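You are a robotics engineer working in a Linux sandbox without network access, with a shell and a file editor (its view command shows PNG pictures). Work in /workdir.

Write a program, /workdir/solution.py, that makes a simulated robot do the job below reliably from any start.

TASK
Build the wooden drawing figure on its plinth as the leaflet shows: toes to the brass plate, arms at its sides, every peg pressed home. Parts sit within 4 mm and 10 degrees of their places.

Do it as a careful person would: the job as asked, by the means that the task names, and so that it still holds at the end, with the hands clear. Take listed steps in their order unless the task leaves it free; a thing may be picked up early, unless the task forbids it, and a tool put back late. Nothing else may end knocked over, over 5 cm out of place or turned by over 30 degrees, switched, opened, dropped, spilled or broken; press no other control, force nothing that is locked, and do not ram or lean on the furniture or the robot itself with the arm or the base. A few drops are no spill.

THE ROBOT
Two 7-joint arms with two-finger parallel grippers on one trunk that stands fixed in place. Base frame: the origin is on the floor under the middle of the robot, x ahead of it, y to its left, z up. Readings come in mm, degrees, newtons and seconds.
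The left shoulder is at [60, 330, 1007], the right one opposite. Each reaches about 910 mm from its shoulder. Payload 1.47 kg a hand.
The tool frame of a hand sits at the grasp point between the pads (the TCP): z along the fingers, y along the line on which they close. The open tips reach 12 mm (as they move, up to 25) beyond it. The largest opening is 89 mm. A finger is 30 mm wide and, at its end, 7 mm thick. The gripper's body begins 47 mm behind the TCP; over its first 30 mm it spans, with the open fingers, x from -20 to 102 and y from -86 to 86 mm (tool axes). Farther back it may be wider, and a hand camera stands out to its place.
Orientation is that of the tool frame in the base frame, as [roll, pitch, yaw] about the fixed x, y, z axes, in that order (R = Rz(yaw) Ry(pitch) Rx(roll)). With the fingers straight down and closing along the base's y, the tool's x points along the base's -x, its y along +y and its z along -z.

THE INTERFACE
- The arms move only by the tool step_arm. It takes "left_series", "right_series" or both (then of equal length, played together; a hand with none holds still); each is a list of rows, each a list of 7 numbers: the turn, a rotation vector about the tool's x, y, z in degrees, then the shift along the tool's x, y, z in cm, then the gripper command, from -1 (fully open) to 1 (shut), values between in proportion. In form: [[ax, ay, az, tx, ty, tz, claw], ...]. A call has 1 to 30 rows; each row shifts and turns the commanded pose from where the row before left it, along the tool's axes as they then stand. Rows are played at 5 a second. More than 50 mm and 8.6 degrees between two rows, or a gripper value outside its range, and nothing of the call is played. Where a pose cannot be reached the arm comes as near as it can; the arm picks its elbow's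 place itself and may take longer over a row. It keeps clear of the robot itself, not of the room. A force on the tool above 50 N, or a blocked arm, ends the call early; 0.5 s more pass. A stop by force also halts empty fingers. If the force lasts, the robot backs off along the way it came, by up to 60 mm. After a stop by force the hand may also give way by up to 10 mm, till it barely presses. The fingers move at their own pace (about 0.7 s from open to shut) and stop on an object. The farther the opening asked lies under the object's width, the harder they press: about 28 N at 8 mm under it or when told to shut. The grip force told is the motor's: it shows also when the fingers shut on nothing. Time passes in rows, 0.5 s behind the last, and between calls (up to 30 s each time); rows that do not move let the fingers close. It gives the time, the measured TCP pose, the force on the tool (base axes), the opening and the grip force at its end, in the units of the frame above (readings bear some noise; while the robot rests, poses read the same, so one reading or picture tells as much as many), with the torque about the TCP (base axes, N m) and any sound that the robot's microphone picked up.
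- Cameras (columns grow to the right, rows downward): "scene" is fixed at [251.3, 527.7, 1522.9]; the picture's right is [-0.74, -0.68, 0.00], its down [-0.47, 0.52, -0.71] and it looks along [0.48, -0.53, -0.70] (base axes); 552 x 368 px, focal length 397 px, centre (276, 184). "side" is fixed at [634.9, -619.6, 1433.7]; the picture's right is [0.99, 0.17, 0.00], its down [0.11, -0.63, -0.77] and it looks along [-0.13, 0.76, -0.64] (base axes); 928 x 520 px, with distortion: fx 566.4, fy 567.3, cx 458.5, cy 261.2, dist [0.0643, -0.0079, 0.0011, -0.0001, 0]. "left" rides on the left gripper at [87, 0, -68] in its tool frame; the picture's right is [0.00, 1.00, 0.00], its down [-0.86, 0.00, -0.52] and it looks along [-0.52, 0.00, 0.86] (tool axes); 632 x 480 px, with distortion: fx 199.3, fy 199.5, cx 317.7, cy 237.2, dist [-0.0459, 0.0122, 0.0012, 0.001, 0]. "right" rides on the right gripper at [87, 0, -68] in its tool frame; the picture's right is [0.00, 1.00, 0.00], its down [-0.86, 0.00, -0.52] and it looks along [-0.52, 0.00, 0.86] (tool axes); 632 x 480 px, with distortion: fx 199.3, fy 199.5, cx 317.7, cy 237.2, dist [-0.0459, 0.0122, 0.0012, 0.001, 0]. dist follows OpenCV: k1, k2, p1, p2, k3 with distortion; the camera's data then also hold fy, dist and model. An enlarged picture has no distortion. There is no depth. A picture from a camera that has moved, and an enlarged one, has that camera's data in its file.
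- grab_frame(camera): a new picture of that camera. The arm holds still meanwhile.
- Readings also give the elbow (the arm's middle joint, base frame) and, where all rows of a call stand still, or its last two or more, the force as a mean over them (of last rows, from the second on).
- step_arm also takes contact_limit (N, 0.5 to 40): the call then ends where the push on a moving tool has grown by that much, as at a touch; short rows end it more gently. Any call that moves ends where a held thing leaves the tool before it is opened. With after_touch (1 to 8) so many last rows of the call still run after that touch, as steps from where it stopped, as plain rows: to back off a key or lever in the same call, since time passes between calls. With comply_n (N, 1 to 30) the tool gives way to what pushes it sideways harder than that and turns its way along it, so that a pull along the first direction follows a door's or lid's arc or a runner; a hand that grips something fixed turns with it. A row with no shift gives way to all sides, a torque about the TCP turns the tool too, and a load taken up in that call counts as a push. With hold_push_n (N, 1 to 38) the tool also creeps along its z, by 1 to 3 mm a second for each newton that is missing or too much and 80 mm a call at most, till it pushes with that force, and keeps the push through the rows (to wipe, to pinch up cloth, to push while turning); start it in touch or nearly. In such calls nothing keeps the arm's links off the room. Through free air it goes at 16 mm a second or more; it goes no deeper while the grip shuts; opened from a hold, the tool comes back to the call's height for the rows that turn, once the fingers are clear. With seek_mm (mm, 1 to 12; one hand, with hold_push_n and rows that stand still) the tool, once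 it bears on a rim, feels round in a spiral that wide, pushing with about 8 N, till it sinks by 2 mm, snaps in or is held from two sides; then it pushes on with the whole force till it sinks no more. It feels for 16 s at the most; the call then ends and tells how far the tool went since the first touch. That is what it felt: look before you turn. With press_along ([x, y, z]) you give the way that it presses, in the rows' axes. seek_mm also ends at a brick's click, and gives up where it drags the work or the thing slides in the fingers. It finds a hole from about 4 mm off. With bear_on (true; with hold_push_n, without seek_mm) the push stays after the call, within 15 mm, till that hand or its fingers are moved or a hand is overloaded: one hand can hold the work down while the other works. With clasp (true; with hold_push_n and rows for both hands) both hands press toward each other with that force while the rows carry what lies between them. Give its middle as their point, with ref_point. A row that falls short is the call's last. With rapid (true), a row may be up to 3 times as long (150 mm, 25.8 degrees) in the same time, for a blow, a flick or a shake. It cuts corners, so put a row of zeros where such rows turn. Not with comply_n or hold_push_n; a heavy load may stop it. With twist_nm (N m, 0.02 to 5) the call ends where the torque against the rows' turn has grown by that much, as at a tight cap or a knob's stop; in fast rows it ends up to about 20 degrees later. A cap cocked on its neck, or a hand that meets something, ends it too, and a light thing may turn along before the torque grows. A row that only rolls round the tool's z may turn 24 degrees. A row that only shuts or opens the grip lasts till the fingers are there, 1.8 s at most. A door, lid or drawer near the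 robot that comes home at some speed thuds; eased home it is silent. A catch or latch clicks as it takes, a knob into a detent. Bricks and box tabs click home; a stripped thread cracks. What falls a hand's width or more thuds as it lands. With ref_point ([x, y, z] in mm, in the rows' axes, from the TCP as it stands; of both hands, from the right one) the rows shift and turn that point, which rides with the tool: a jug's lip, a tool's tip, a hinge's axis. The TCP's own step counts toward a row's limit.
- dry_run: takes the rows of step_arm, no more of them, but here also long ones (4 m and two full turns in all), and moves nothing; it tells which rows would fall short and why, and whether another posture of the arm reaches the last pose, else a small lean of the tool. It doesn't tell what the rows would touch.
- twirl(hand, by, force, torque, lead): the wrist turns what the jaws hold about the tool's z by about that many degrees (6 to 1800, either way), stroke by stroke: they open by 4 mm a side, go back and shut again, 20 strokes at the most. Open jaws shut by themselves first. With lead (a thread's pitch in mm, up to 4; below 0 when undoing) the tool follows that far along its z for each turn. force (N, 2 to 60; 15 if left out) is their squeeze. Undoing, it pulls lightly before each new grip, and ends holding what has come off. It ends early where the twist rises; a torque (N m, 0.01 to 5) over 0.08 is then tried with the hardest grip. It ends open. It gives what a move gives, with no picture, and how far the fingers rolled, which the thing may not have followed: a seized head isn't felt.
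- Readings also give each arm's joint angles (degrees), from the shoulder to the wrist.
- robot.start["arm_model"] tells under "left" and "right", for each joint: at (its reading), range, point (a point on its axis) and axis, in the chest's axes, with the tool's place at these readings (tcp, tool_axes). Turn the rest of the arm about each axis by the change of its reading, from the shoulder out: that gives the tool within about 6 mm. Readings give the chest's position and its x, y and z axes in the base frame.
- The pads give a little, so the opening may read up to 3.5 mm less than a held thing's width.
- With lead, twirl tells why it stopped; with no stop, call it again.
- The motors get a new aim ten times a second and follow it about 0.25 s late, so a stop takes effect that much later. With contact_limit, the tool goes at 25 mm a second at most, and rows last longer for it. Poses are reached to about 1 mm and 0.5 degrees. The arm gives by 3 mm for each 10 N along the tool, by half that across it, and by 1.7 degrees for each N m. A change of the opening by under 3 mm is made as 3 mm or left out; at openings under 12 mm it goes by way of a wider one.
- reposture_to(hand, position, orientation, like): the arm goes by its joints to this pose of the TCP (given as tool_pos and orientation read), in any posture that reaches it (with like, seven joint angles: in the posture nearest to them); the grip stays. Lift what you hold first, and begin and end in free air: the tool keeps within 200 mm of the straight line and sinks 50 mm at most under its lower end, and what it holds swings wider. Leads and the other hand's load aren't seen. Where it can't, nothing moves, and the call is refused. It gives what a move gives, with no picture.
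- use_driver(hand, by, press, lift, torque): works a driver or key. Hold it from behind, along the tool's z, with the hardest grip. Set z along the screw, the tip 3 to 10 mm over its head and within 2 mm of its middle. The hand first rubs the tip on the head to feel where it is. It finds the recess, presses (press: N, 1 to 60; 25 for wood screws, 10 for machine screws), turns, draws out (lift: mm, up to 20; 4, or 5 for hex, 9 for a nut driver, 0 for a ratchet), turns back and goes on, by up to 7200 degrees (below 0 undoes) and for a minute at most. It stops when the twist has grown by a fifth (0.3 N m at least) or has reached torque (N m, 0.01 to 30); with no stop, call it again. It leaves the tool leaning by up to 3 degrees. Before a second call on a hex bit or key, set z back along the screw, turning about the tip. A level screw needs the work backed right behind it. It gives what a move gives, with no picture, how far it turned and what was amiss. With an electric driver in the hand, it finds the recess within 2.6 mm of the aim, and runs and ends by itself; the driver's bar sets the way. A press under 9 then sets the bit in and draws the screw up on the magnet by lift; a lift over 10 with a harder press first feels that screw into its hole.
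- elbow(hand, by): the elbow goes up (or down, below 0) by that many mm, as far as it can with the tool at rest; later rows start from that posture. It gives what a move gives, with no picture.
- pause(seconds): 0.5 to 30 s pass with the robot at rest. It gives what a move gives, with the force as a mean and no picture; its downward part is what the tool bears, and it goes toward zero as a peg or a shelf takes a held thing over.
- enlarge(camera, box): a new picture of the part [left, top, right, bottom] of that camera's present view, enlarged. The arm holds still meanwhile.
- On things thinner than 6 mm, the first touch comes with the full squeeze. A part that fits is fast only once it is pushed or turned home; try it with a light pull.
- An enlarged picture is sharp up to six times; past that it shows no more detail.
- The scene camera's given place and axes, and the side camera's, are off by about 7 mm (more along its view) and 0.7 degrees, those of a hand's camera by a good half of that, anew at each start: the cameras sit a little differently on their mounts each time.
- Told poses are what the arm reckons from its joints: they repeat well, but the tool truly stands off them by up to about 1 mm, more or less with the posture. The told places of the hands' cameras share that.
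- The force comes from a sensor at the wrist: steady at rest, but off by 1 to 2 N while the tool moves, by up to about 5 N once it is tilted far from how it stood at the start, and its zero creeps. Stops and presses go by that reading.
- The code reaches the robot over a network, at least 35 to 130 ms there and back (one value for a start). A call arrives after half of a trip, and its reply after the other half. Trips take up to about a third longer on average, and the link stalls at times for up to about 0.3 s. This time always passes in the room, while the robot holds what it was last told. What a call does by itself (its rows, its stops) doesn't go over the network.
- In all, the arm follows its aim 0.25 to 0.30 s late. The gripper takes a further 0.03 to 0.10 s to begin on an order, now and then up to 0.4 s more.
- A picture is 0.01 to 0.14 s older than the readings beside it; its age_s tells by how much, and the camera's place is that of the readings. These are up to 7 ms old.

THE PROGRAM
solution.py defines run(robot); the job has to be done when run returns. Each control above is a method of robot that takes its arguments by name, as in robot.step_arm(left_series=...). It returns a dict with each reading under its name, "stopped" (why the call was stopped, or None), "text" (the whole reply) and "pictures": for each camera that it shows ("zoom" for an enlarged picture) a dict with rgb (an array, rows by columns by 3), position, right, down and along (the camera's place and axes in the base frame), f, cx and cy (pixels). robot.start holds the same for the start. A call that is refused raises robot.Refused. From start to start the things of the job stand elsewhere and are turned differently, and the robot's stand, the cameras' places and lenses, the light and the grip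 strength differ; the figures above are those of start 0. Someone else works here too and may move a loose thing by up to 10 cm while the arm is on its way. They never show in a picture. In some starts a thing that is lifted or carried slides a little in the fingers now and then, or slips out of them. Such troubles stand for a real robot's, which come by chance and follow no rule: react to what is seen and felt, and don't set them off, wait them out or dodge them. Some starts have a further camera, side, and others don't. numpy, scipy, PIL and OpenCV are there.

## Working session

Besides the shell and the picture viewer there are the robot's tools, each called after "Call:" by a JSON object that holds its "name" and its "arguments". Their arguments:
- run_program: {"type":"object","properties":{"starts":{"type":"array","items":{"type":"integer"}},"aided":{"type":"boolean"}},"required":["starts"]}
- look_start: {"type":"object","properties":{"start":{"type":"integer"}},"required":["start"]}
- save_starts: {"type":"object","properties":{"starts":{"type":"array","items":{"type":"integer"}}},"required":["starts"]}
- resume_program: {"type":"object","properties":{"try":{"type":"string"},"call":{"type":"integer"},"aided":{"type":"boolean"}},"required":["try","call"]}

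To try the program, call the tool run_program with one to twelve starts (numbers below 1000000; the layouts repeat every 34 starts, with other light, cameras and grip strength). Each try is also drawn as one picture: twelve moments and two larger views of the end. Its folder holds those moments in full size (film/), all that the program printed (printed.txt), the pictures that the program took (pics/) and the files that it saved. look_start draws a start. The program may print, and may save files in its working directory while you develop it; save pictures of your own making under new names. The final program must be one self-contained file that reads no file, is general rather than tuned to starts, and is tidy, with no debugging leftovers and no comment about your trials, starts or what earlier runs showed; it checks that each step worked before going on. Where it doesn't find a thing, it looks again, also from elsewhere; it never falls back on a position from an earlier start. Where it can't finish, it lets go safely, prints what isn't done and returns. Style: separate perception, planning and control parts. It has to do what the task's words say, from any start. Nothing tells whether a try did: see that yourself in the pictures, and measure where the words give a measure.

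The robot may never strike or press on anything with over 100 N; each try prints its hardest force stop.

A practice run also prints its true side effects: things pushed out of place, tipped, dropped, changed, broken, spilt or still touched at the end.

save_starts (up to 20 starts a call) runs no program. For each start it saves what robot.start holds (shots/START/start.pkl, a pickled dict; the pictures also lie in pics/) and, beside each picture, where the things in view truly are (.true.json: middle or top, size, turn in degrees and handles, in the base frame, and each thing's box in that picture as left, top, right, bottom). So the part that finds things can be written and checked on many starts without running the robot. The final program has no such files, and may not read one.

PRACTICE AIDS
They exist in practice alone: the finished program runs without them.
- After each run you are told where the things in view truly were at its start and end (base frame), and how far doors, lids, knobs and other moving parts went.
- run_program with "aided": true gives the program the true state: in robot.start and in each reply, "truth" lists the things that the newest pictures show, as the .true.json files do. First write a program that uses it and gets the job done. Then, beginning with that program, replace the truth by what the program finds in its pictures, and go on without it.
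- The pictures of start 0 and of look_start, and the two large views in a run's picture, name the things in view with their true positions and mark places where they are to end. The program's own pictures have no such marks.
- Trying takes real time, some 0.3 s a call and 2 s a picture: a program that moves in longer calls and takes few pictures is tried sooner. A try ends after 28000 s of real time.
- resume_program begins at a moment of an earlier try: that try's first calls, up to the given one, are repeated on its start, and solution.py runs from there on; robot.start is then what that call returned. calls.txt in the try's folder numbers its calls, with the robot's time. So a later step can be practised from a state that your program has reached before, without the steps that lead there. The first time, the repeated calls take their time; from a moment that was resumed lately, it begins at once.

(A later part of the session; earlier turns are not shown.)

```bash
cd /workdir; cat src/90_job.py
```

```text
class Job:
    """Builds the figure step by step, checking each move, and tries anew after a setback."""

    TRIES = 12  # for each step
    SEARCHES = 5  # for a part that is not found
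    SEEN = 0.4  # the agreement from which a part counts as being where it is expected
    ASKEW = 6.0  # the angle from which a part is turned straight
    SEARCH = [0 * Z, 0 * Z] + [1.8 * bearing(angle) for angle in (0, 180, 60, 240, 120, 300)]  # aims around a hole

    def __init__(self, robot):
        self.rig = Rig(robot)
        self.hands = self.rig.hands
        self.scene = self.overview = None  # what is known, and the latest survey
        self.pressed = {"plinth"}  # the places whose pegs are home
        self.doubts = []  # parts that may have moved a little
        self.suspects = []  # parts that may stand where none was seen
        self.lost = True  # whether the whole table has to be looked over
        self.surveys = self.misses = 0
        self.failed_grips = []

    def run(self):
        for shape in dict.fromkeys(step.shape for step in STEPS):
            if not self.build([step for step in STEPS if step.shape is shape]):
                break
        self.finish()

    def build(self, steps):
        """Does the steps of one kind of part, and tells whether all of them are done."""
        self.failed_grips, self.misses = [], 0
        for _ in range(self.TRIES * len(steps)):
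            try:
                self.update(steps)
                self.advance(max((step for step in steps if step.name not in self.pressed), key=self._urgency))
            except Setback as setback:
                print(f"{steps[0].shape.name}: {setback}")
                self.recover()
            if self.pressed.issuperset(step.name for step in steps):
                return True
            if self.misses == self.SEARCHES:
                break
        return False

    def _urgency(self, step):
        """Of two like steps, one that is begun comes first, then the one farther from the robot."""
        return step.name in self.scene.figure, self.scene.target(step)[0, 3]

    def advance(self, step):
        if step.name not in self.scene.figure:
            hand = next((hand for hand in self.hands.values() if hand.shape is step.shape), None) or self.fetch(step)
            if hand is None:
                return
            self.insert(*self.ready_to_place(hand, step), step)
        self.check(step)
        if step.name in self.pressed:
            return
        if abs(self.scene.askew(step, self.scene.figure[step.name])) > self.ASKEW:
            self.straighten(step)
        else:
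            self.press_from_above(step)

    def fetch(self, step):
        """Gives the hand that has picked up a part for a step; None where the part was only laid into the open."""
        if all(part.shape is not step.shape for part in self.scene.loose) and not self.search(step.shape):
            self.misses += 1
            raise Setback("it was not found")
        parts = [part for part in self.scene.loose if part.shape is step.shape]
        part, stance, only_move = Planner(self.scene, step).pick(parts, self.failed_grips)
        if part is None:
            self.lost = True
            raise Setback("there is no way to take it")
        hand = self.pick_up(part, stance, only_move)
        if not only_move:
            return hand
        if in_the_open(self.rig.relief, part.middle):
            return self.lay_down(hand, [self.rig.random.choice((-45, 0, 45))])  # so that it comes to rest in another way
        return self.lay_down(hand)

    # ---- looking

    def _map(self, extra=()):
        self.rig.relief = Relief([*self.scene.things(), *self.suspects, *extra])

    def update(self, steps):
        """Brings the scene up to date as far as is needed."""
        while self.doubts and not self.lost:
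            part = self.doubts.pop()
            self.lost = not self.inspect(part, [part.shape])
        if not self.lost:
            at_hand = [part.shape for part in self.scene.loose] + [hand.shape for hand in self.hands.values()]
            self.lost = steps[0].shape not in at_hand and any(step.name not in self.scene.figure for step in steps)
        if self.lost:
            self.survey()
        self._map()

    def survey(self):
        """Looks over the whole table and then closely at each part that seems to lie about."""
        rig, before = self.rig, self.scene
        rig.relief = Relief(UNSEEN + (before.things() if before else []))
        views, fingers = [], []
        for side in SIDES:
            views += rig.tour(side, min(25 * self.surveys, 60))
            if before is None:
                fingers.append(rig.fingers(side))
                fit_mount(*fingers[-1])
        self.surveys += 1
        survey = Survey(views)
        scene = survey.fixtures(fingers)
        if scene is None:
            raise Setback("the plinth or a board was not found")
        scene.held = [hand.shape for hand in self.hands.values()]
        unconfirmed = survey.known_parts(scene, before, self.pressed)
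        survey.refine(scene, fingers)
        guesses = unconfirmed + self.doubts + survey.strays(scene, min(5 + 5 * self.surveys, 30))
        self.scene, self.overview, self.doubts, self.lost = scene, survey, [], False
        self._map()
        for guess in guesses:
            if scene.missing() and not covered(guess.middle, scene.things()):
                self.inspect(guess, scene.missing())
        self.suspects = scene.suspects()

    def search(self, shape):
        """Looks closely at the patches that stand out from the table, whatever they looked like from afar."""
        known = self.scene.things()
        points = self.overview.places(shape, self.overview.cues(known), known, 2 + 2 * self.surveys)
        return any(self.inspect(Thing(shape, pose(None, point - shape.middle)), [shape]) for point in points[:16])

    def inspect(self, guess, shapes):
        """Looks from two sides at a place where a part may lie, and enters the part that is there in the scene."""
        rig, known, point, views = self.rig, self.scene.things(), guess.middle, []
        probes = point + 9 * np.array([X, -X, Y, -Y, Z])
        span = 50 + 2.2 * max(shape.radius for shape in shapes)
        for side in SIDES if point[1] > 0 else SIDES[::-1]:
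            rig.park(other(side))
            while len(views) < 2 and rig.observe(side, probes, known, (40, 55, 70), [view.eye for view in views]):
                views.append(rig.picture(side, point, span))
            if len(views) == 2:
                break
        score, part = max((match_near(shape, point, views, known, True, [guess.pose] * (shape is guess.shape))
                           for shape in set(shapes)), key=lambda pair: pair[0])
        if score < 0.6 or any(overlap(part, thing) > 3 for thing in known):
            return False
        self.scene.loose.append(part)
        self._map()
        return True

    def measure_hold(self, hand, views):
        """Finds how the part really sits in the fingers."""
        part = hand.part
        if hand.opening < 3:
            raise Setback("it slipped out of the fingers")
        score = fit_held(part, hand.tool, views, self.scene.things())
        if not (hand.holds(hand.hold.width) if score is None else score > self.SEEN):
            raise Setback("it does not show in the fingers")
        hand.hold.tool = inverse(part.pose) @ hand.tool

    def _own_view(self, hand):
        part = hand.part
        centre = part.middle if hand.shape is not ARM else place(part.pose, (12, 0, -20))
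        return self.rig.picture(hand.side, centre, min(2 * hand.shape.radius, 80) + 35)

    # ---- handling

    def _approach(self, part, stance):
        """Brings the open hand over a part and looks at it. Gives the tool pose for taking it; None if it is not there."""
        rig, hand, expected = self.rig, self.hands[stance.side], part.pose
        rig.withdraw(hand.side)
        hand.grip(stance.opening)
        rig.come_over(hand.side, stance.tool, 40)
        hand.rest()
        score = recheck(part, [rig.picture(hand.side, part.middle, 2 * part.shape.radius + 35)], self.scene.things())
        distance, angle = unlike(part.shape, part.pose, expected)
        if score > self.SEEN and distance < 5 and angle < 10:
            return corrected(stance.tool, part.pose @ inverse(expected))
        return None

    @staticmethod
    def _close_on(hand, tool):
        hand.move(shifted(tool, (hand.aim[2, 3] - tool[2, 3]) * Z))
        if hand.creep(tool, 5):
            if hand.tool[2, 3] > tool[2, 3] + 2:
                raise Setback("the fingers met something on their way down")
            hand.glide(shifted(hand.aim, 1.5 * Z))
        hand.grip(0)

    def pick_up(self, part, stance, rough):
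        rig, hand = self.rig, self.hands[stance.side]
        self.failed_grips.append(stance.grip)  # till it has served
        tool = self._approach(part, stance)
        self.scene.loose.remove(part)
        self.doubts.append(part)
        if tool is None:
            self.failed_grips.pop()
            raise Setback("it is not where it was seen")
        self._close_on(hand, tool)
        if not (hand.holds(stance.grip.width) or rough and hand.opening > 0.5 * stance.grip.width):
            hand.grip(stance.opening)
            raise Setback("the fingers did not take it as planned")
        hand.shape, hand.hold = part.shape, Grip(stance.grip.tool, stance.grip.width)
        self.doubts.remove(part)
        self._map()
        if hand.glide(shifted(hand.aim, (PEG + 4) * Z), 4, contact_limit=12):
            raise Setback("it did not come up freely")
        if part.shape is ARM:
            hand.move(shifted(tool, doorstep(ARM, part.pose)))
        rig.withdraw(hand.side)
        if hand.opening < 3:
            raise Setback("it slipped out of the fingers")
        if rough:
            self.failed_grips.pop()
        return hand

    def lay_down(self, hand, tilts=range(-45, 46, 5)):
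        """Lays the held part on a free spot of the table, where it is looked at anew."""
        tool = laying(self.scene, hand.side, hand.hold, hand.shape, hand.tool[:3, 3], tilts)
        if tool is None:
            raise Setback("there is no free spot for it")
        self.rig.come_over(hand.side, tool)
        if hand.creep(tool):
            hand.glide(shifted(hand.aim, 1.0 * Z))
        self.doubts.append(hand.part)
        self.let_go(hand, 10)
        self.rig.withdraw(hand.side)

    @staticmethod
    def let_go(hand, gap):
        hand.grip(max(hand.opening, hand.hold.width) + gap)
        hand.shape = hand.hold = None

    def ready_to_place(self, hand, step):
        """Passes the part to the other hand where that is needed. Gives the hand that is to place it, and its stance."""
        planner = Planner(self.scene, step)
        self.measure_hold(hand, [self._own_view(hand)])
        for _ in range(4):
            stance = planner.placing(hand.side, hand.hold)
            if stance is not None:
                return hand, stance
            meeting = planner.handover(hand.side, hand.hold, False, 2.2) or planner.handover(hand.side, hand.hold, True, 1)
            if meeting is None:
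                break
            hand = self.hand_over(hand, meeting)
        raise Setback("it can't be placed from this grip")

    def hand_over(self, giver, meeting):
        """Gives the hand that holds the part afterwards: still the giver, if the part has slid too far for the plan."""
        rig, taker, grip = self.rig, self.hands[other(giver.side)], meeting.grip

        def grasp(back):
            return giver.part.pose @ grip.tool @ pose(None, -back * Z)

        rig.withdraw(taker.side)
        taker.grip(grip.width + Handover.GAP)
        rig.travel(giver.side, meeting.joints[giver.side])
        rig.travel(taker.side, taker.linkage.follow(meeting.joints[taker.side], grasp(Handover.RUN_UP)), make_way=False)
        start = taker.aim
        try:
            for back in (55, 22):
                taker.move(grasp(back))
                span = min(2 * giver.shape.radius, 80) + 35
                self.measure_hold(giver, [rig.picture(taker.side, grasp(-15)[:3, 3], span), self._own_view(giver)])
                if Handover.gaps(giver.hold, Handover.extents(grip, -1)[None])[0] < 0.5:
                    return giver
            if taker.creep(grasp(0)) and apart(taker.tool, grasp(0))[0] > 1.5:
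                raise Setback("the hands met before the part was reached")
            taker.grip(0)
            if not taker.holds(grip.width):
                raise Setback("the second hand did not take it")
            taker.shape, taker.hold = giver.shape, Grip(grip.tool, grip.width)
            self.let_go(giver, Handover.GAP - 3)
            giver.move(giver.aim @ pose(None, -Handover.RUN_UP * Z))
        finally:
            if taker.shape is None:
                taker.grip(grip.width + Handover.GAP)
                taker.glide(start)
        self.measure_hold(taker, [self._own_view(taker)])
        return taker

    # ---- building

    def _seated_tool(self, hand, step):
        """The tool pose that puts the held part into its place."""
        held = hand.part.pose
        frames = likenesses(step.shape, self.scene.target(step), held)
        return min(frames, key=lambda frame: apart(frame, held)[1]) @ hand.hold.tool

    def _sight(self, hand, step, sides):
        """Measures the held part and its place in the same pictures. Tells whether the part showed well.

        Beside the hand's own camera, the other one looks from where it is watching and from so many new sides."""
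        rig, scene, part, watcher = self.rig, self.scene, hand.part, other(hand.side)
        hole, figure = scene.target(step)[:3, 3], list(scene.figure.values())
        probes = np.vstack([hole + 7 * np.array([X, -X, Y, -Y]) + Z, place(part.pose, np.outer((-7, -3, 2, 8), Z))])
        centre, span = (hole + part.pose[:3, 3]) / 2 + 5 * Z, 80 + 25 * (step.shape.radius > 25)
        views = [rig.picture(hand.side, centre, span)]
        if rig.sees(watcher, centre):
            views.append(rig.picture(watcher, centre, span))
        for _ in range(sides):
            if rig.observe(watcher, probes, scene.things(), (12, 25, 40), [view.eye for view in views]):
                views.append(rig.picture(watcher, centre, span))
        for view in views[1:]:
            align(view, figure, scene.things() + [part])
        seen = (fit_held(part, hand.tool, views, scene.things(), figure[-2:]) or 0) > self.SEEN
        fit_figure(scene, views, [part])
        if min(agreement(scene.figure[name], views, scene.things() + [part], 0.6) for name in step.bearers) < 0.3:
            self.lost = True
            raise Setback("the figure is not where it was seen")
        if seen:
            hand.hold.tool = inverse(part.pose) @ hand.tool
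        return seen

    def _hover(self, hand, step, sides):
        """Lines the held part up over its hole. Gives the tool pose at which the part is home."""
        for _ in range(4):
            seen, sides = self._sight(hand, step, sides), 1
            seated = self._seated_tool(hand, step)
            if seen and np.linalg.norm((seated - hand.tool)[:2, 3]) < 4 and apart(seated, hand.tool)[1] < 4:
                return seated
            if hand.creep(shifted(seated, (PEG + 12) * Z), 6):
                raise Setback("it met something over its place")
        raise Setback("it can't be lined up with its hole")

    def _enter(self, hand, step, seated):
        """Lowers the peg into its hole, feeling for the way, and presses on it. Tells whether it went in."""
        link, peg = self.rig.link, self.scene.target(step)[:3, 3]
        if hand.creep(shifted(seated, (PEG + 3.5) * Z), 6):
            return False
        hand.rest(2)
        unloaded, snaps = hand.force, link.snaps
        if hand.creep(shifted(seated, 2.5 * Z), 4, 2):
            hand.press(peg, unloaded, 6.5 if step.shape.swings else 12, seated[2, 3] + 4)
        if hand.opening < 3:
            raise Setback("it slipped out of the fingers")
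        if hand.tool[2, 3] > seated[2, 3] + 5:
            return False
        if step.shape is not ARM or np.linalg.norm((place(hand.tool, 18 * Z) - peg)[:2]) < 14:
            hand.press(peg, unloaded, 22, seated[2, 3] - 2)
        if link.snaps > snaps:
            self.pressed.add(step.name)
            return True
        hand.hold.tool = inverse(shifted(hand.part.pose, max(peg[2] - hand.part.pose[2, 3], 0) * Z)) @ hand.tool
        return not self._sight(hand, step, 0) or (hand.part.pose - self.scene.target(step))[2, 3] < 4.5

    def insert(self, hand, stance, step):
        """Sets the held part's peg into its hole, presses on it and lets go."""
        rig, scene = self.rig, self.scene
        hover = shifted(stance.tool, doorstep(step.shape, stance.frame))
        rig.come_over(hand.side, hover)
        if hand.creep(hover, 6, 5):
            self.lost = True
            raise Setback("it met something over the figure")
        for attempt, offset in enumerate(self.SEARCH):
            if attempt < 2 or attempt % 3 == 2:
                seated = self._hover(hand, step, 1 if rig.sees(other(hand.side), scene.target(step)[:3, 3]) else 2)
            if self._enter(hand, step, shifted(seated, offset)):
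                break
            hand.move(shifted(hand.aim, 12 * Z))
        else:
            raise Setback("its peg did not find the hole")
        scene.figure[step.name] = scene.expected(step)
        self.let_go(hand, stance.opening - stance.grip.width)
        self._map()
        rig.withdraw(hand.side)

    def _view_seated(self, part):
        """Measures a part in its place against the rest of the figure, and gives its agreement."""
        rig, joint, things = self.rig, place(part.pose, 10 * Z), self.scene.things([part]) + [part]
        for side in SIDES:
            if not any(rig.sees(camera, joint) for camera in SIDES):
                rig.observe(side, joint + 15 * np.array([X, -X, Y, -Y]), things, (12, 25, 40))
        views = [rig.picture(side, joint, 100) for side in SIDES if rig.sees(side, joint)]
        rest = [thing for thing in self.scene.figure.values() if thing is not part]
        for view in views:
            align(view, rest, things)
        return fit_seated(part, views, things, rest)

    def check(self, step):
        """Looks whether the part of a step stands in its place, and gives how high it stands over it."""
        part = self.scene.figure[step.name]
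        if self._view_seated(part) < 0.3 and step.name not in self.pressed:
            del self.scene.figure[step.name]
            self.lost = True
            raise Setback("it does not stand in its place")
        return (part.pose - self.scene.target(step))[2, 3]

    def straighten(self, step):
        """Takes hold of a part that stands askew and is not yet pressed home, and turns it on its peg."""
        part = self.scene.figure[step.name]
        stance = twisting(self.scene, part)
        tool = None if stance is None else self._approach(part, stance)
        if tool is None:
            raise Setback("it stands askew and can't be taken")
        hand, peg, angle = self.hands[stance.side], part.pose[:3, 3], self.scene.askew(step, part)
        self._close_on(hand, tool)
        hand.glide(swung(hand.aim, peg, angle), 2, contact_limit=8)
        hand.grip(stance.opening)
        part.pose = swung(part.pose, peg, angle)
        self._map()
        self.rig.withdraw(hand.side)

    def press_from_above(self, step):
        """Presses a part home with the shut fingertips. One that does not snap has to bear the full force and sit flush."""
        rig, scene, part = self.rig, self.scene, self.scene.figure[step.name]
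        top, stance = top_of(step.shape), poking(scene, part)
        if stance is None:
            raise Setback("its top can't be reached")
        hand = self.hands[stance.side]
        rig.withdraw(hand.side)
        hand.grip(0)
        rig.come_over(hand.side, stance.tool)
        hand.rest()
        fit_figure(scene, [rig.picture(hand.side, place(part.pose, top - 15 * Z), 110)])
        tool = shifted(stance.tool, place(part.pose, top) - place(stance.frame, top))
        hand.move(shifted(tool, 8 * Z))
        hand.rest(2)
        unloaded, snaps = hand.force, rig.link.snaps
        hand.creep(shifted(tool, -1 * Z), 4, 2)
        borne = hand.press(place(part.pose, top), unloaded, 30, tool[2, 3] - 6) > 27
        rig.withdraw(hand.side)
        if rig.link.snaps == snaps and (not borne or self.check(step) > 2.5):
            raise Setback("it did not go home")
        self.pressed.add(step.name)

    # ---- ending

    def recover(self, giving_up=False):
        """Gets the hands into free air and empty; a part is kept while it is not known where there is room for it."""
        for hand in self.hands.values():
            try:
                if hand.shape is not None and hand.opening < 3:
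                    hand.shape = hand.hold = None
                    self.lost = True
                if self.scene is not None:
                    self._map(self.doubts)
                self.rig.withdraw(hand.side)
                if hand.shape is not None and (giving_up or not self.lost):
                    self.lay_down(hand)
            except Setback as setback:
                print(f"while recovering: {setback}")

    def finish(self):
        self.recover(giving_up=True)
        for side in SIDES:
            try:
                self.rig.park(side)
            except Setback as setback:
                print(f"while parking: {setback}")
        faults = [f"{step.name}: {fault}" for step in STEPS for fault in filter(None, [self._fault(step)])]
        print(f"Not done. {'; '.join(faults)}." if faults else "The figure is built.")

    def _fault(self, step):
        if step.name not in self.pressed:
            return "not pressed into its place"
        return "stands askew" if abs(self.scene.askew(step, self.scene.figure[step.name])) > 10 else None


def run(robot):
    Job(robot).run()
```

```bash
cd /workdir; cat src/80_hand.py src/85_rig.py
```

```text
# ======================================================================================================================
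# CONTROL
# ======================================================================================================================

class Setback(Exception):
    """A step did not go as planned; the job looks again and tries anew."""


class Refusal(Setback):
    """The robot refused a call, and nothing moved."""


class Link:
    """The calls to the robot, with the newest readings and a count of the snaps heard."""

    def __init__(self, robot):
        self.robot = robot
        self.readings = dict(robot.start)
        self.snaps = 0

    def call(self, name, **arguments):
        try:
            reply = getattr(self.robot, name)(**arguments)
        except self.robot.Refused as refused:
            raise Refusal(f"{name} was refused: {refused}") from refused
        self.readings.update(reply)
        self.snaps += sum(line.count("snap") for line in reply["text"].splitlines() if line.startswith("heard"))
        return reply


class Hand:
    """One arm with its gripper. Rows are relative, so the pose last commanded is kept here."""

    STAGE = np.array([20, 18, 22, 20, 28, 20, 35])  # the most that each joint turns in one call

    def __init__(self, link, side):
        self.link, self.side, self.linkage = link, side, LINKAGES[side]
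        self.aim = self.tool
        self.claw = 1 - 2 * min(self.opening / FULL_OPENING, 1)
        self.shape = None  # of the part in the fingers
        self.hold = None  # how it is held

    def _reading(self, name):
        return np.array(self.link.readings[f"{self.side}_{name}"], float)

    @property
    def tool(self):
        roll, pitch, yaw = self._reading("orientation")
        return pose(turn(Z, yaw) @ turn(Y, pitch) @ turn(X, roll), self._reading("tool_pos"))

    @property
    def eye(self):
        return place(self.tool, EYE)

    @property
    def joints(self):
        return self._reading("joint angles")

    @property
    def opening(self):
        return float(self._reading("opening"))

    @property
    def force(self):
        return self._reading("ft_force")

    @property
    def part(self):
        """The part in the fingers, where it is now."""
        return Thing(self.shape, self.tool @ inverse(self.hold.tool))

    def holds(self, width):
        return width - 5 < self.opening < width + 2.5

    def _play(self, rows, **options):
        """Plays rows, and tells whether all of them were played in full."""
        for first in range(0, len(rows), 30):
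            series = [[float(value) for value in (*row, self.claw)] for row in rows[first:first + 30]]
            reply = self.link.call("step_arm", **{f"{self.side}_series": series}, **options)
            if reply["stopped"] or "out of reach" in reply["text"]:
                return False
        return True

    def rest(self, rows=1):
        self._play([np.zeros(6)] * rows)

    def grip(self, opening):
        self.claw = float(np.clip(1 - 2 * opening / FULL_OPENING, -1, 1))
        self.rest()

    def _rows(self, target, step):
        start = self.aim
        spin, shift = to_rotvec(start[:3, :3].T @ target[:3, :3]), target[:3, 3] - start[:3, 3]
        count = int(max(np.linalg.norm(shift) / step, np.degrees(np.linalg.norm(spin)) / 4)) + 1
        return [np.r_[np.degrees(spin), (start[:3, :3] @ from_rotvec(spin * n / count)).T @ shift / 10] / count
                for n in range(count)] + [np.zeros(6)]

    def glide(self, target, step=25.0, **options):
        """Moves the aim on a straight line, by at most so many mm a row. Gives the reason if the arm was stopped.

        Where a row falls short, the move is taken up again from where the tool stands."""
        for _ in range(3):
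            if self._play(self._rows(target, step), **options):
                self.aim = target
                return None
            stopped = self.link.readings["stopped"]
            self.rest(2)
            self.aim = self.tool
            if stopped:
                return stopped
        if apart(self.tool, target)[0] > 6:
            raise Setback(f"the {self.side} hand can't reach so far")
        return None

    def move(self, target, step=25.0, **options):
        """Goes straight to a pose through free air, and checks that it got there."""
        stopped = self.glide(target, step, **options)
        distance, angle = apart(self.tool, target)
        if stopped or distance > 6 or angle > 2.5:
            self.aim = self.tool
            raise Setback(f"the {self.side} hand was held up: {stopped or 'out of reach'}")

    def creep(self, target, limit=4.0, step=4.0):
        """Goes slowly toward a pose, allowing for the way the arm stands off its aim, and stops at a touch."""
        way = target[:3, 3] - self.tool[:3, 3]
        for goal in [shifted(target, -30 * unit(way))] * bool(np.linalg.norm(way) > 60) + [target]:
            offset = np.clip(self.aim[:3, 3] - self.tool[:3, 3], -3, 3)
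            stopped = self.glide(shifted(goal, offset), step, contact_limit=limit)
            if stopped:
                return stopped
        return None

    def press(self, at, unloaded, limit, deepest):
        """Pushes straight down on a point, harder and harder till a snap is heard. Gives the force that it came to.

        The arm gives under the load, so its aim is set ahead by that much and the tool stays over the point."""
        path, snaps, lever = self.tool, self.link.snaps, at - self.tool[:3, 3]
        for _ in range(24):
            force = self.force - unloaded
            if self.link.snaps > snaps or force[2] > limit or self.tool[2, 3] < deepest:
                break
            touching = force[2] > 1.2
            path[:3, 3] = np.r_[path[:2, 3] + 0.15 * force[:2] * touching, self.tool[2, 3] - 1.6 * (not touching)]
            shift, spin = self.linkage.give(self.joints, (force[2] + 3) * touching * Z, self.tool[:3, 3] + lever)
            if self.glide(pose(from_rotvec(-spin) @ path[:3, :3], path[:3, 3] - shift)):
                break
        path[2, 3] = self.tool[2, 3]
        self.glide(path, 4)
        return force[2]

    def swing(self, joints):
        """Goes to a posture on a straight line in joint space, and tells whether the arm kept to that line.

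        The stages are short, so that the robot has no cause to choose another way."""
        start = self.joints
        count = int(np.abs((joints - start) / self.STAGE).max()) + 1
        for stage in np.linspace(start, joints, count + 1)[1:]:
            try:
                self._reposture(stage)
            except Refusal:
                self.move(self.linkage.tool(stage))
            if np.linalg.norm(self.linkage.balls(self.joints) - self.linkage.balls(stage), axis=1).max() > 30:
                return False
        return True

    def _reposture(self, joints):
        target = self.linkage.tool(joints)
        r = target[:3, :3]
        pitch = np.arctan2(-r[2, 0], np.hypot(r[0, 0], r[1, 0]))
        angles = np.degrees([np.arctan2(r[2, 1], r[2, 2]), pitch, np.arctan2(r[1, 0], r[0, 0])])
        stopped = self.link.call("reposture_to", hand=self.side, position=target[:3, 3].tolist(),
                                 orientation=angles.tolist(), like=joints.tolist())["stopped"]
        self.aim = target
        if stopped or apart(self.tool, target)[0] > 7:
            self.rest(2)
            self.aim = self.tool
            raise Setback(f"the {self.side} arm was held up: {stopped or 'it fell short'}")


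class Rig:
    """Both arms with their cameras: travels through free air and takes pictures."""

    # For the left camera, and mirrored for the right one: the eye, what it looks at, and which way is up.
    TOUR = np.array([((400, 70, 1060), (630, 200, 750), Z), ((670, 60, 1085), (620, 70, 750), -Y),
                     ((640, 320, 1085), (615, 260, 750), X), ((430, 420, 1060), (620, 170, 750), Z)])
    MIRRORS = {"left": np.array([1, 1, 1]), "right": np.array([1, -1, 1])}

    def __init__(self, robot):
        self.link = Link(robot)
        self.hands = {side: Hand(self.link, side) for side in SIDES}
        self.mounts = {side: Mount() for side in SIDES}
        self.lenses = {side: {key: robot.start["pictures"][side][key] for key in ("f", "cx", "cy")} for side in SIDES}
        self.relief = Relief(UNSEEN)
        self.random = np.random.default_rng(0)

    def space(self, side, alone=False):
        hand, partner = self.hands[side], self.hands[other(side)]
        load = place(inverse(hand.hold.tool), hand.shape.skin[::12]) if hand.shape else None
        return Space(side, self.relief, None if alone else partner.joints, hand.opening, load)

    def withdraw(self, side):
        """Lifts a hand into free air: straight up, or as steeply as the arm's reach allows."""
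        hand = self.hands[side]
        for _ in range(3):
            rise = self.space(side).rise_needed(hand.aim)
            if rise < 1:
                break
            inward = unit((hand.linkage.shoulder - hand.aim[:3, 3]) * (1, 1, 0))
            targets = [shifted(hand.aim, rise * (Z + slant * inward)) for slant in (0, 0.2, 0.5, 1, 2)]
            hand.move(next((target for target in targets if hand.linkage.follow(hand.joints, target) is not None), targets[0]))

    def park(self, side):
        """Takes an arm out of the way. Where the other one bars its path, that one goes first."""
        if not (self._retire(side) or self._retire(other(side)) and self._retire(side)):
            raise Setback(f"the {side} arm found no free way")

    def _retire(self, side):
        parked = pose(DOWN @ turn(Y, 20), self.MIRRORS[side] * (350, 380, 1100))
        if apart(self.hands[side].tool, parked)[0] < 10:
            return True
        self.withdraw(side)
        joints, _ = self.space(side, alone=True).posture(parked)
        return joints is not None and self._go(side, joints)

    def travel(self, side, joints, make_way=True, beyond=()):
        """Goes through free air to a posture. The other arm makes way, also for the postures that are to follow."""
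        if joints is None:
            raise Setback(f"the {side} arm has no posture for its next place")
        hand = self.hands[side]
        self.withdraw(side)
        way = np.vstack([np.linspace(hand.joints, joints, 30)[1:], *beyond])
        if make_way and not self.space(side).arm_clear(way).all():
            self.park(other(side))
        if not self._go(side, joints):
            raise Setback(f"the {side} arm found no free way")

    def _go(self, side, joints):
        """Follows a free way to a posture, and plans anew where the arm strays from it. Tells whether it got there."""
        hand = self.hands[side]
        for _ in range(4):
            route = self.space(side).route(hand.joints, joints, self.random)
            if route is None or all(hand.swing(posture) for posture in route):
                return route is not None
        return False

    def come_over(self, side, tool, least=0.0):
        """Brings a hand into free air straight over a pose, in a posture from which it can go down to it."""
        hand, space = self.hands[side], self.space(side, alone=True)
        rise = max(space.rise_needed(tool), least)
        joints, _ = space.posture(tool, hand.joints, rise)
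        if joints is None:
            joints, _ = space.posture(tool, None, rise)
        below = None if joints is None else hand.linkage.follow(joints, tool)
        self.travel(side, joints, beyond=[] if below is None else [below])

    def observe(self, side, probes, covers, elevations, other_eyes=()):
        """Takes a camera to where it sees some points well. Tells whether there is such a place."""
        hand, partner, space = self.hands[side], self.hands[other(side)], self.space(side)
        space.gap += 10
        covers = covers + [Thing(Gripper.at(partner.opening), partner.tool)]
        self.withdraw(side)
        for joints in itertools.islice(viewpoints(space, hand.joints, probes, covers, elevations, other_eyes), 6):
            if self._go(side, joints):
                hand.rest()
                return True
        return False

    def sees(self, side, point):
        """Whether a point is near a camera and well within its picture."""
        right, down, along = EYE_AXES @ (place(inverse(self.hands[side].tool), point) - EYE)
        return along < 400 and abs(right) < 0.8 * along and abs(down) < 0.9 * along

    def picture(self, side, centre, span):
        """An enlarged picture that is so many mm high around a point."""
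        lens = self.lenses[side]
        right, down, along = EYE_AXES @ (place(inverse(self.hands[side].tool), centre) - EYE)
        pixel = np.array([lens["cx"], lens["cy"]]) + lens["f"] * np.array([right, down]) / along
        return self._enlarged(side, pixel, 480 * along / (lens["f"] * span))

    def _enlarged(self, side, pixel, zoom):
        size = np.array([632, 480])
        half = size / 2 / np.clip(zoom, 1.2, 6)
        pixel = np.clip(pixel, half, size - half)
        reply = self.link.call("enlarge", camera=side, box=np.r_[pixel - half, pixel + half].tolist())
        grippers = [Thing(Gripper.at(hand.opening), hand.tool) for hand in self.hands.values()]
        return View(reply["pictures"]["zoom"], self.mounts[side], grippers)

    def fingers(self, side):
        """A hand's fingers and a view of them, which shows how the camera sits, though hardly how far off."""
        hand = self.hands[side]
        hand.grip(40)
        view = self._enlarged(side, (self.lenses[side]["cx"], 300), 3)
        plates = Thing(finger_plates(hand.opening), hand.tool)
        return Tie(plates, hand.tool, (0.3, 0.3, 3, 0.1, 0.1, 0.1), axes=turn_onto(Z, 20 * Z - EYE)), view

    def tour(self, side, spread):
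        """A camera's views of the table, from places that stray from the usual ones by about a spread."""
        self.park(other(side))
        views, hand, space = [], self.hands[side], self.space(side)
        for eye, target, up in self.TOUR * self.MIRRORS[side]:
            eye = eye + spread * self.random.uniform(-1, 1, 3)
            for drawn in (0, 0.15, 0.3, 0.45):
                tool = camera_pose(eye + drawn * (space.linkage.shoulder - eye) * (1, 1, 0), target, up)
                tool = camera_pose(place(tool, EYE) + 1.3 * space.rise_needed(tool) * Z, target, up)
                joints = None if space.rise_needed(tool) else space.posture(tool, hand.joints)[0]
                if joints is not None:
                    self.travel(side, joints)
                    hand.rest()
                    views.append(self._enlarged(side, (self.lenses[side]["cx"], 172), 1.9))
                    break
        return views
```

```bash
cd /workdir; cat src/00_head.py src/20_kit.py dev/dbg.py
```

```text
"""Builds the wooden drawing figure on its plinth.

The file has four parts:
  models      shapes of the kit, of the grippers and of the arms
  perception  finds and measures things by matching their outlines in the hand cameras' pictures
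  planning    chooses grips, arm postures, viewpoints and free paths
  control     moves the arms, presses the pegs home and runs the job step by step

Lengths are in mm, angles in degrees, forces in N. A pose is a 4 x 4 matrix in the base frame.
"""
import bisect
import copy
import functools
import itertools
from dataclasses import dataclass, field

import cv2
import numpy as np
from scipy.spatial import ConvexHull
from scipy.spatial.transform import Rotation

X, Y, Z = np.eye(3)
SIDES = ("left", "right")
TABLE = 740.0
DOWN = np.diag([1.0, -1, -1])  # the tool with its fingers down and its camera away from the robot


def unit(v):
    return v / (np.linalg.norm(v, axis=-1, keepdims=True) + 1e-12)


def pose(rotation=None, position=None):
    result = np.eye(4)
    if rotation is not None:
        result[:3, :3] = rotation
    if position is not None:
        result[:3, 3] = position
    return result


def from_rotvec(vector):
    return cv2.Rodrigues(np.asarray(vector, float))[0]


def to_rotvec(rotation):
    return Rotation.from_matrix(rotation).as_rotvec()


def turn(axis, degrees):
    return from_rotvec(unit(np.asarray(axis, float)) * np.radians(degrees))


def turn_onto(a, b):
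    """The smallest rotation that takes direction a to direction b."""
    axis = np.cross(a, b)
    if np.linalg.norm(axis) < 1e-9:
        axis = np.cross(a, X if abs(a[0]) < 0.9 else Y)
    return turn(axis, angle_between(a, b))


def angle_between(a, b):
    return np.degrees(np.arccos(np.clip(np.sum(unit(a) * unit(b), axis=-1), -1, 1)))


def bearing(degrees, elevation=0.0):
    a, e = np.radians(degrees), np.radians(elevation)
    return np.array([np.cos(a) * np.cos(e), np.sin(a) * np.cos(e), np.sin(e)])


def heading(frame):
    return np.degrees(np.arctan2(frame[1, 0], frame[0, 0]))


def lean(frame):
    return angle_between(frame[:3, 2], Z)


def place(frame, points):
    return np.asarray(points, float) @ frame[:3, :3].T + frame[:3, 3]


def inverse(frame):
    return pose(frame[:3, :3].T, -frame[:3, :3].T @ frame[:3, 3])


def shifted(frame, shift):
    return pose(frame[:3, :3], frame[:3, 3] + shift)


def swung(frame, centre, degrees):
    """A pose after a turn about the upright through a point."""
    return pose(turn(Z, degrees), centre) @ shifted(frame, -centre)


def apart(a, b):
    """Distance and angle between two poses."""
    return np.linalg.norm(a[:3, 3] - b[:3, 3]), np.degrees(np.linalg.norm(to_rotvec(a[:3, :3].T @ b[:3, :3])))


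def other(side):
    return SIDES[1 - SIDES.index(side)]


# The parts have their origin where the peg leaves the wood, and z upward as they stand in the figure.
def peg(at=(0, 0)):
    return turned([(-PEG, 1.8), (1.15 - PEG, 3.0), (0, 3.0)], at, (True, False))


def hole(z, at=(0, 0), chamfer=0.9):
    return oval(3.15, 3.15, 16), at, z - chamfer


def sphere(radius, middle, bottom=None, top=None):
    limits = [np.arcsin((z - middle) / radius) if z is not None else end for z, end in ((bottom, -1.45), (top, 1.45))]
    return [(middle + radius * np.sin(a), radius * np.cos(a)) for a in np.linspace(*limits, 9)]


def limb(name, levels, ball_radius, ball_middle, height):
    return Shape(name, [turned(levels, ends=(True, False)),
                        turned(sphere(ball_radius, ball_middle, levels[-1][0], height), ends=(False, True)), peg()],
                 [hole(height)], symmetry=0)


def flattened(levels, ratio):
    return turned([(z, radius, radius * ratio) for z, radius in levels])


TOE = np.array([(4.6, -30.4), (6.6, -27.7), (9.0, -16.8), (7.4, -4.5)])
FOOT = Shape("foot", [
    turned([(0, 7.2), (2, 8.6), (9, 8.15), (11.1, 6.2)], ends=(True, False)),
    turned(sphere(8.05, 16.9, 11.1, 22), ends=(False, True)),
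    rounded(np.concatenate([TOE, TOE[::-1] * [-1, 1]]), 0.4, 8.65, 0.8), peg()], [hole(22)])
SHIN = limb("shin", [(0, 5.3), (1.3, 6.3), (36.9, 9.8), (47, 9.1), (50.5, 6.9)], 9.55, 56.9, 64)
THIGH = limb("thigh", [(0, 7.05), (2.3, 9.3), (39.2, 13.1), (48, 12.3), (50.6, 8.9)], 11.55, 58, 66)
PELVIS = Shape("pelvis", [flattened([(0, 23), (2.9, 27.8), (14, 27.3), (30.3, 21.6), (34, 18.4)], 0.635),
                          peg((16, 0)), peg((-16, 0))], [hole(34)], symmetry=2)
WAIST = Shape("waist ball", [turned(sphere(14.05, 10, 0, 20)), peg()], [hole(20)], symmetry=0)
CHEST = Shape("chest", [flattened([(0, 15.2), (3, 18.6), (42, 27.6), (51, 27.3), (54, 25.1)], 0.607)],
              [hole(54), hole(54, (18, 0)), hole(54, (-18, 0))], symmetry=2)
NECK = Shape("neck", [turned([(0, 6.05), (2, 7.5), (12, 7.0), (15, 6.4)]), peg()], [hole(15)], symmetry=0)
HEAD = Shape("head", [turned([(0, 6), (5, 10), (10, 12), (15, 13.2), (22, 14), (28, 13), (33, 9.5), (36, 5), (37.3, 0.5)]),
                      peg()], symmetry=0)
SHOULDER = (20, 0)  # where an arm's ball and limb lie, beside its peg
ARM = Shape("arm", [
    turned(sphere(9.8, 1.2), SHOULDER),
    rounded(rectangle(11.9, 6.7) + (5.3, 0), 0, 8.3, 2.2),
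    turned([(-59.7, 6.1), (-23.4, 8.2), (-6, 6.7)], SHOULDER, (False, False)),
    turned([(-108, 4.7), (-76.6, 7.0), (-59.7, 6.6)], SHOULDER, (False, False)),
    turned([(-135, 2.2, 4.2), (-121.6, 3.9, 7.7), (-108, 2.0, 4.8)], SHOULDER, (True, False)), peg()])

# The plinth, the boards and the leaflet have their origin on the table. The brass plate lies toward -y.
PLINTH_TOP, BOARD_TOP, RACK_TOP, RACK = 18.0, 17.0, 163.0, (0, 66.2)
LEG_PLACES = [(FOOT, 40, -48.5), (FOOT, -40, -48.5), (SHIN, -40, 0), (SHIN, 40, 55), (THIGH, -40, 55), (THIGH, 40, 0)]
TRUNK_PLACES = [(WAIST, -55, -58), (NECK, 0, -58), (HEAD, 55, -58), (PELVIS, -40, 0), (CHEST, 45, 0)]
PLINTH = Shape("plinth", [rounded(rectangle(60.2, 50.2), 1, PLINTH_TOP, 1), block(61.2, 51.1, 0, 3)],
               [hole(PLINTH_TOP, (16, 0), 0.6), hole(PLINTH_TOP, (-16, 0), 0.6),
                (rectangle(22.4, 5.7), (0, -42.7), PLINTH_TOP + 0.3)], spacing=2.5)
LEG_BOARD = Shape("leg board", [block(85.1, 85.1, 0, BOARD_TOP - 0.3)], [hole(BOARD_TOP, at, 0.3) for _, *at in LEG_PLACES],
                  spacing=4)
ARM_RACK = Shape("rack", [block(6.8, 7.8, BOARD_TOP, RACK_TOP - 13, RACK), block(26.2, 8.5, RACK_TOP - 13, RACK_TOP, RACK),
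                          block(31, 6.7, 76, 84.5, RACK)], spacing=4)
TRUNK_BOARD = Shape("trunk board", LEG_BOARD.pieces + ARM_RACK.pieces,
                    [hole(BOARD_TOP, at, 0.3) for shape, *at in TRUNK_PLACES if shape is not PELVIS], spacing=4)
LEAFLET = Shape("leaflet", [Piece([(0, rectangle(210.5, 96)), (265, rectangle(210.5, 2) + (0, 55))])], spacing=8)
BASES = (PLINTH, LEG_BOARD, TRUNK_BOARD)


def seat(x, y, z, degrees=0):
    return pose(turn(Z, degrees), (x, y, z))


def rolled(frame, degrees):
    """The pose of an arm after a turn about its limb."""
    return frame @ swung(np.eye(4), np.r_[SHOULDER, 0], degrees)


# Where the parts come, on the two boards.
PACKING = ([(shape, LEG_BOARD, seat(x, y, BOARD_TOP)) for shape, x, y in LEG_PLACES]
           + [(shape, TRUNK_BOARD, seat(x, y, BOARD_TOP)) for shape, x, y in TRUNK_PLACES]
           + [(ARM, TRUNK_BOARD, seat(x, RACK[1], RACK_TOP, degrees)) for x, degrees in ((18, 0), (-18, 180))])


@dataclass(eq=False)
class Step:
    """One place of the figure."""
    name: str
    shape: Shape
    seat: np.ndarray  # the part's pose on the plinth
    bearers: tuple  # the places that it is pressed into


# In the order of the leaflet.
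STEPS = [
    Step("left foot", FOOT, seat(16, 0, 18), ("plinth",)),
    Step("right foot", FOOT, seat(-16, 0, 18), ("plinth",)),
    Step("left shin", SHIN, seat(16, 0, 40), ("left foot",)),
    Step("right shin", SHIN, seat(-16, 0, 40), ("right foot",)),
    Step("left thigh", THIGH, seat(16, 0, 104), ("left shin",)),
    Step("right thigh", THIGH, seat(-16, 0, 104), ("right shin",)),
    Step("pelvis", PELVIS, seat(0, 0, 170), ("left thigh", "right thigh")),
    Step("waist ball", WAIST, seat(0, 0, 204), ("pelvis",)),
    Step("chest", CHEST, seat(0, 0, 224), ("waist ball",)),
    Step("neck", NECK, seat(0, 0, 278), ("chest",)),
    Step("left arm", ARM, seat(18, 0, 278), ("chest",)),
    Step("right arm", ARM, seat(-18, 0, 278, 180), ("chest",)),
    Step("head", HEAD, seat(0, 0, 293), ("neck",))]


# ---------------- debugging (not part of the final program)
import pickle,time,traceback,os
np.set_printoptions(precision=1,suppress=True,linewidth=200)
_LOG=open('log.txt','w');_T0=time.time();_J=[None];_N=[0];_VIEWS=[];_LASTV=[None]
def L(*a):
    _LOG.write('%4.0f '%(_J[0].rig.link.readings.get('time',0) if _J[0] else 0)+' '.join(('%.2f'%x if isinstance(x,float) else str(x)) for x in a)+'\n');_LOG.flush()
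_print=print
_NP=[0]
class _Abort(Exception): pass
def print(*a):
    L('>>',*a);_NP[0]+=1
    if _NP[0]==11: raise _Abort('too many setbacks')
    if _NP[0]<7 or 'built' in a[0] or 'Not done' in a[0]: _print(*a)
def _overlay(v,things,others,tag):
    im=v.rgb.copy()
    for t in things:
        try: tr=Trace(t,v,list(things)+list(others),250)
        except Exception: continue
        if len(tr)==0: continue
        for p,q in zip(v.project(place(t.pose,tr.points)),tr.matches(.6)): cv2.circle(im,(int(p[0]*16),int(p[1]*16)),14,(0,255,0) if q>.5 else (255,0,80),-1,cv2.LINE_AA,4)
    cv2.putText(im,'%d %s'%(v.n,tag),(5,25),0,.8,(0,255,255),2);os.makedirs('ov',exist_ok=True);cv2.imwrite('ov/%03d.jpg'%v.n,im[...,::-1])
_vi=View.__init__
def _vinit(s,picture,mount,grippers):
    _vi(s,picture,mount,grippers);s.rgb=picture['rgb'];s.n=_N[0];_N[0]+=1;_LASTV[0]=s
    d=dict(picture);d['rgb']=cv2.imencode('.jpg',d['rgb'],[1,97])[1];J=_J[0]
    d.update(n=s.n,cam=[k for k,m in J.rig.mounts.items() if m is mount][0],tools={k:h.tool for k,h in J.hands.items()},openings={k:h.opening for k,h in J.hands.items()},truth=J.rig.link.readings.get('truth'));_VIEWS.append(d)
View.__init__=_vinit
def _dump(sc): return None if sc is None else dict(things=[(t.shape.name,t.pose.copy(),t.base is not None) for t in sc.things()],figure=list(sc.figure))
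_EV=[]
def _wrap(owner,name,after=None,before=None):
    f=getattr(owner,name) if not isinstance(owner,dict) else owner[name]
    def g(*a,**k):
        pre=before(*a,**k) if before else None;t=time.process_time();r=f(*a,**k)
        if after:
            try: after(r,pre,time.process_time()-t,*a,**k)
            except Exception: L('dbg',traceback.format_exc())
        return r
    if isinstance(owner,dict): owner[name]=g
    else: setattr(owner,name,g)
G=globals()
def _d(a,b):
    return (b[:3,3]-a[:3,3]).round(1),np.degrees(to_rotvec(b[:3,:3]@a[:3,:3].T)).round(1)
_wrap(G,'recheck',lambda r,p,t,part,views,o:(L('recheck',part.shape.name,r,*_d(p,part.pose),'v',views[0].n),len(views)<3 and _overlay(views[0],[part],o,'recheck %.2f'%r)),lambda part,*a:part.pose.copy())
def _a_held(r,p,t,part,tool,views,o,lm=()):
    r=r or 0.;L('held',part.shape.name,r,*_d(inverse(tool)@p,inverse(tool)@part.pose),'v',[v.n for v in views],'cpu %.0f'%t);_EV.append(('held',part.shape.name,p,part.pose.copy(),tool,[v.n for v in views],_dump(_J[0].scene)))
    for v in views: _overlay(v,[part],o,'held %.2f'%r)
_wrap(G,'fit_held',_a_held,lambda part,*a:part.pose.copy())
def _a_fig(r,p,t,sc,views,carried=()):
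    top=list(sc.figure.values())[-2:];o=sc.things()+list(carried)
    L('figure',_d(p,top[-1].pose)[0],*['%.2f'%agreement(x,views,o,.6) for x in top+list(carried)],'dev',_d(sc.plinth.pose@top[-1].seat if top[-1].seat is not None else p,top[-1].pose)[0],'v',[v.n for v in views],'eyes',[(round(float(np.degrees(np.arctan2(d[1],d[0])))),round(90-float(angle_between(d,Z)))) for d in [v.eye-place(top[-1].pose,top[-1].shape.height*Z) for v in views]])
    for v in views: _overlay(v,list(sc.figure.values())+list(carried),sc.things(list(sc.figure.values())),'figure')
_wrap(G,'fit_figure',_a_fig,lambda sc,*a:list(sc.figure.values())[-1].pose.copy())
def _a_pick(r,p,t,P,parts,f):
    part,s,mv=r
    if part is None: return L('plan NONE')
    L('PLAN',part.shape.name,'lean %.0f'%lean(part.pose),part.middle.round(),s.side,'MOVE' if mv else 'direct' if (s.side,s.grip) in P.placings else 'HANDOVER','cost',float(s.cost+s.grip.cost),'w',float(s.grip.width),'open',float(s.opening),'tilt %.0f'%angle_between(s.tool[:3,2],-Z),'cpu %.0f'%t)
_wrap(Planner,'pick',_a_pick,lambda P,*a:_EV.append(('plan',P.shape.name,_dump(P.scene))))
_wrap(Planner,'placing',lambda r,p,t,P,side,g:g is _J[0].hands[side].hold and L('placing',r and (r.side,round(float(r.cost),1),r.tool[:3,2].round(1))))
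def _a_match(r,p,t,shape,centre,views,known,*a,**k):
    if len(views)<4 and r[1] is not None:
        L('  match',shape.name,r[0],centre.round(),r[1].middle.round(),'lean %.0f'%lean(r[1].pose),[v.n for v in views])
        if r[0]>getattr(views[0],'best',0):
            views[0].best=r[0]
            for v in views: _overlay(v,[r[1]],known,'%s %.2f'%(shape.name,r[0]))
_wrap(G,'match_near',_a_match)
_wrap(Job,'survey',lambda r,p,t,J:(L('surveyed cpu %.0f missing'%t,[s.name for s in J.scene.missing()],'plinth',J.scene.plinth.pose[:2,3],'%.1f'%heading(J.scene.plinth.pose),'leaflet',J.scene.leaflet.pose[:2,3].round(),'%.0f'%heading(J.scene.leaflet.pose)),_EV.append(('survey',p,_N[0],_dump(J.scene)))),lambda J:_N[0])
_wrap(Hand,'creep',lambda r,p,t,h,T,*a:L('creep',h.side,(h.tool-T)[:3,3],'F',h.force-p,'STOP' if r else ''),lambda h,*a:h.force)
_wrap(Hand,'grip',lambda r,p,t,h,o:o==0 and L('shut',h.side,h.opening))
_wrap(Job,'hand_over',lambda r,p,t,*a:L('handed',r.side),lambda J,g,m:L('HANDOVER',m.frame[:3,3].round(),'w',float(m.grip.width),'gap',float(Handover.gaps(g.hold,Handover.extents(m.grip,-1)[None])[0])))
_wrap(Job,'lay_down',None,lambda J,h,*a:L('LAY',*a))
def _a_check(r,p,t,J,step):
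    part=J.scene.figure[step.name];L('check',step.name,'dz %.1f yaw %.1f'%(r,J.scene.askew(step,part)),'v',_N[0]-1,'%.2f'%agreement(part,[_LASTV[0]],J.scene.things(),.6),'cam',_LASTV[0].correction[:3,3]);_overlay(_LASTV[0],list(J.scene.figure.values()),J.scene.things(),'check')
_wrap(Job,'check',_a_check)
def _a_seat(r,p,t,part,views,o,lm):
    L('seated',part.shape.name,r,*_d(p,part.pose),'v',[v.n for v in views])
    for v in views: _overlay(v,[part]+lm,o,'seated %.2f'%r)
_wrap(G,'fit_seated',_a_seat,lambda part,*a:part.pose.copy())
_SEAT=[None]
_wrap(Job,'_hover',lambda r,*a:_SEAT.__setitem__(0,r[:3,3]))
def _state(J,step):
    name='state_%04d.pkl'%J.rig.link.readings['time'];pickle.dump(dict(scene=_dump(J.scene),pressed=J.pressed,mounts={k:m.correction for k,m in J.rig.mounts.items()},lenses=J.rig.lenses),open(name,'wb'));L('STATE',name,'%.1f'%J.rig.link.readings['time'],step.name)
_wrap(Job,'advance',lambda r,p,t,J,step:step.name in J.pressed and L('DONE',step.name),_state)
_hp=Hand.press
def _press(h,at,unloaded,limit,deepest):
    g=h.glide;tr=[];z0=h.tool[:3,3]
    def gl(*a,**k):
        n=h.link.snaps;r=g(*a,**k);f=h.force-unloaded;tr.append('%.1f:%.0f%s%s'%(h.tool[2,3]-deepest,f[2],'(%.0f,%.0f)'%(f[0],f[1]) if np.hypot(*f[:2])>1.5 and limit<15 else '','*'*(h.link.snaps-n)));tr_l.append(np.hypot(*f[:2]));return r
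    tr_l=[];h.glide=gl
    try: r=_hp(h,at,unloaded,limit,deepest)
    finally: del h.glide
    L('press','%.0f'%r,*tr,'lat %.1f'%max(tr_l),'off',(h.tool[:3,3]-(_SEAT[0] if limit<30 else z0))[:2]);return r
Hand.press=_press
_lc=Link.call;_REP=[]
def _call(s,name,**k):
    H=_J[0].hands;rec=name=='reposture_to' and [s.readings['time'],k['hand'],H[k['hand']].joints,np.array(k['like']),H[other(k['hand'])].joints,H[k['hand']].shape is not None,None]
    if rec: _REP.append(rec)
    try: r=_lc(s,name,**k)
    except Exception as e:
        H=_J[0].hands;L('   REFUSED',name,e,k.get('hand'),np.array(k.get('like',0)),H['left'].joints,H['right'].joints,'gap %.0f'%gaps(LINKAGES['left'].balls(H['left'].joints),Linkage.RADII,LINKAGES['right'].balls(H['right'].joints),Linkage.RADII).min());raise
    if rec:
        rec[-1]=q=H[k['hand']].joints;K=LINKAGES[k['hand']]
        if np.linalg.norm(K.balls(q)-K.balls(rec[3]),axis=1).max()>30: L('   POSTURE OFF',k['hand'],q-rec[3],'from',rec[2],'like',rec[3],'gap %.0f'%gaps(K.balls(np.linspace(rec[2],rec[3],9)),Linkage.RADII,LINKAGES[other(k['hand'])].balls(rec[4]),Linkage.RADII).min())
    x=[l for l in r['text'].splitlines() if l.startswith('heard')]
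    if x or (r.get('stopped') and 'contact_limit' not in k): L('   !',name,*x,r.get('stopped') or '')
    return r
Link.call=_call
def run(robot):
    S=G.get('RESUME') and pickle.load(open('/workdir/runs/'+RESUME,'rb'))
    if S: robot.start['pictures']=S['lenses']
    J=_J[0]=Job(robot)
    if S:
        BY={s.name:s for s in [x.shape for x in STEPS]+[*BASES,LEAFLET]};sd=S['scene'];T=[Thing(BY[n],p.copy()) for n,p,_ in sd['things']];k=len(sd['figure']);sc=Scene(T[0],T[k:k+2],T[-1])
        for name,t in zip(sd['figure'][1:],T[1:k]): t.base=T[0];t.seat=[s for s in STEPS if s.name==name][0].seat;sc.figure[name]=t
        sc.loose=T[k+2:-1]
        for t,(_,_,seated) in zip(sc.loose,sd['things'][k+2:-1]):
            if seated: t.base=min(sc.boards,key=lambda b:np.linalg.norm(b.middle-t.middle));t.seat=inverse(t.base.pose)@t.pose
        J.scene,J.pressed,J.lost,J.surveys=sc,set(S['pressed']),False,1
        for s in SIDES: J.rig.mounts[s].correction=S['mounts'][s]
    try: J.run()
    except _Abort: _print('ABORT')
    except Exception: L(traceback.format_exc());_print(traceback.format_exc()[-700:])
    finally:
        pickle.dump(dict(views=_VIEWS,events=_EV,rep=_REP,mounts={k:m.correction for k,m in J.rig.mounts.items()}),open('dump.pkl','wb'));L('real %.0f cpu %.0f'%(time.time()-_T0,time.process_time()))
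```

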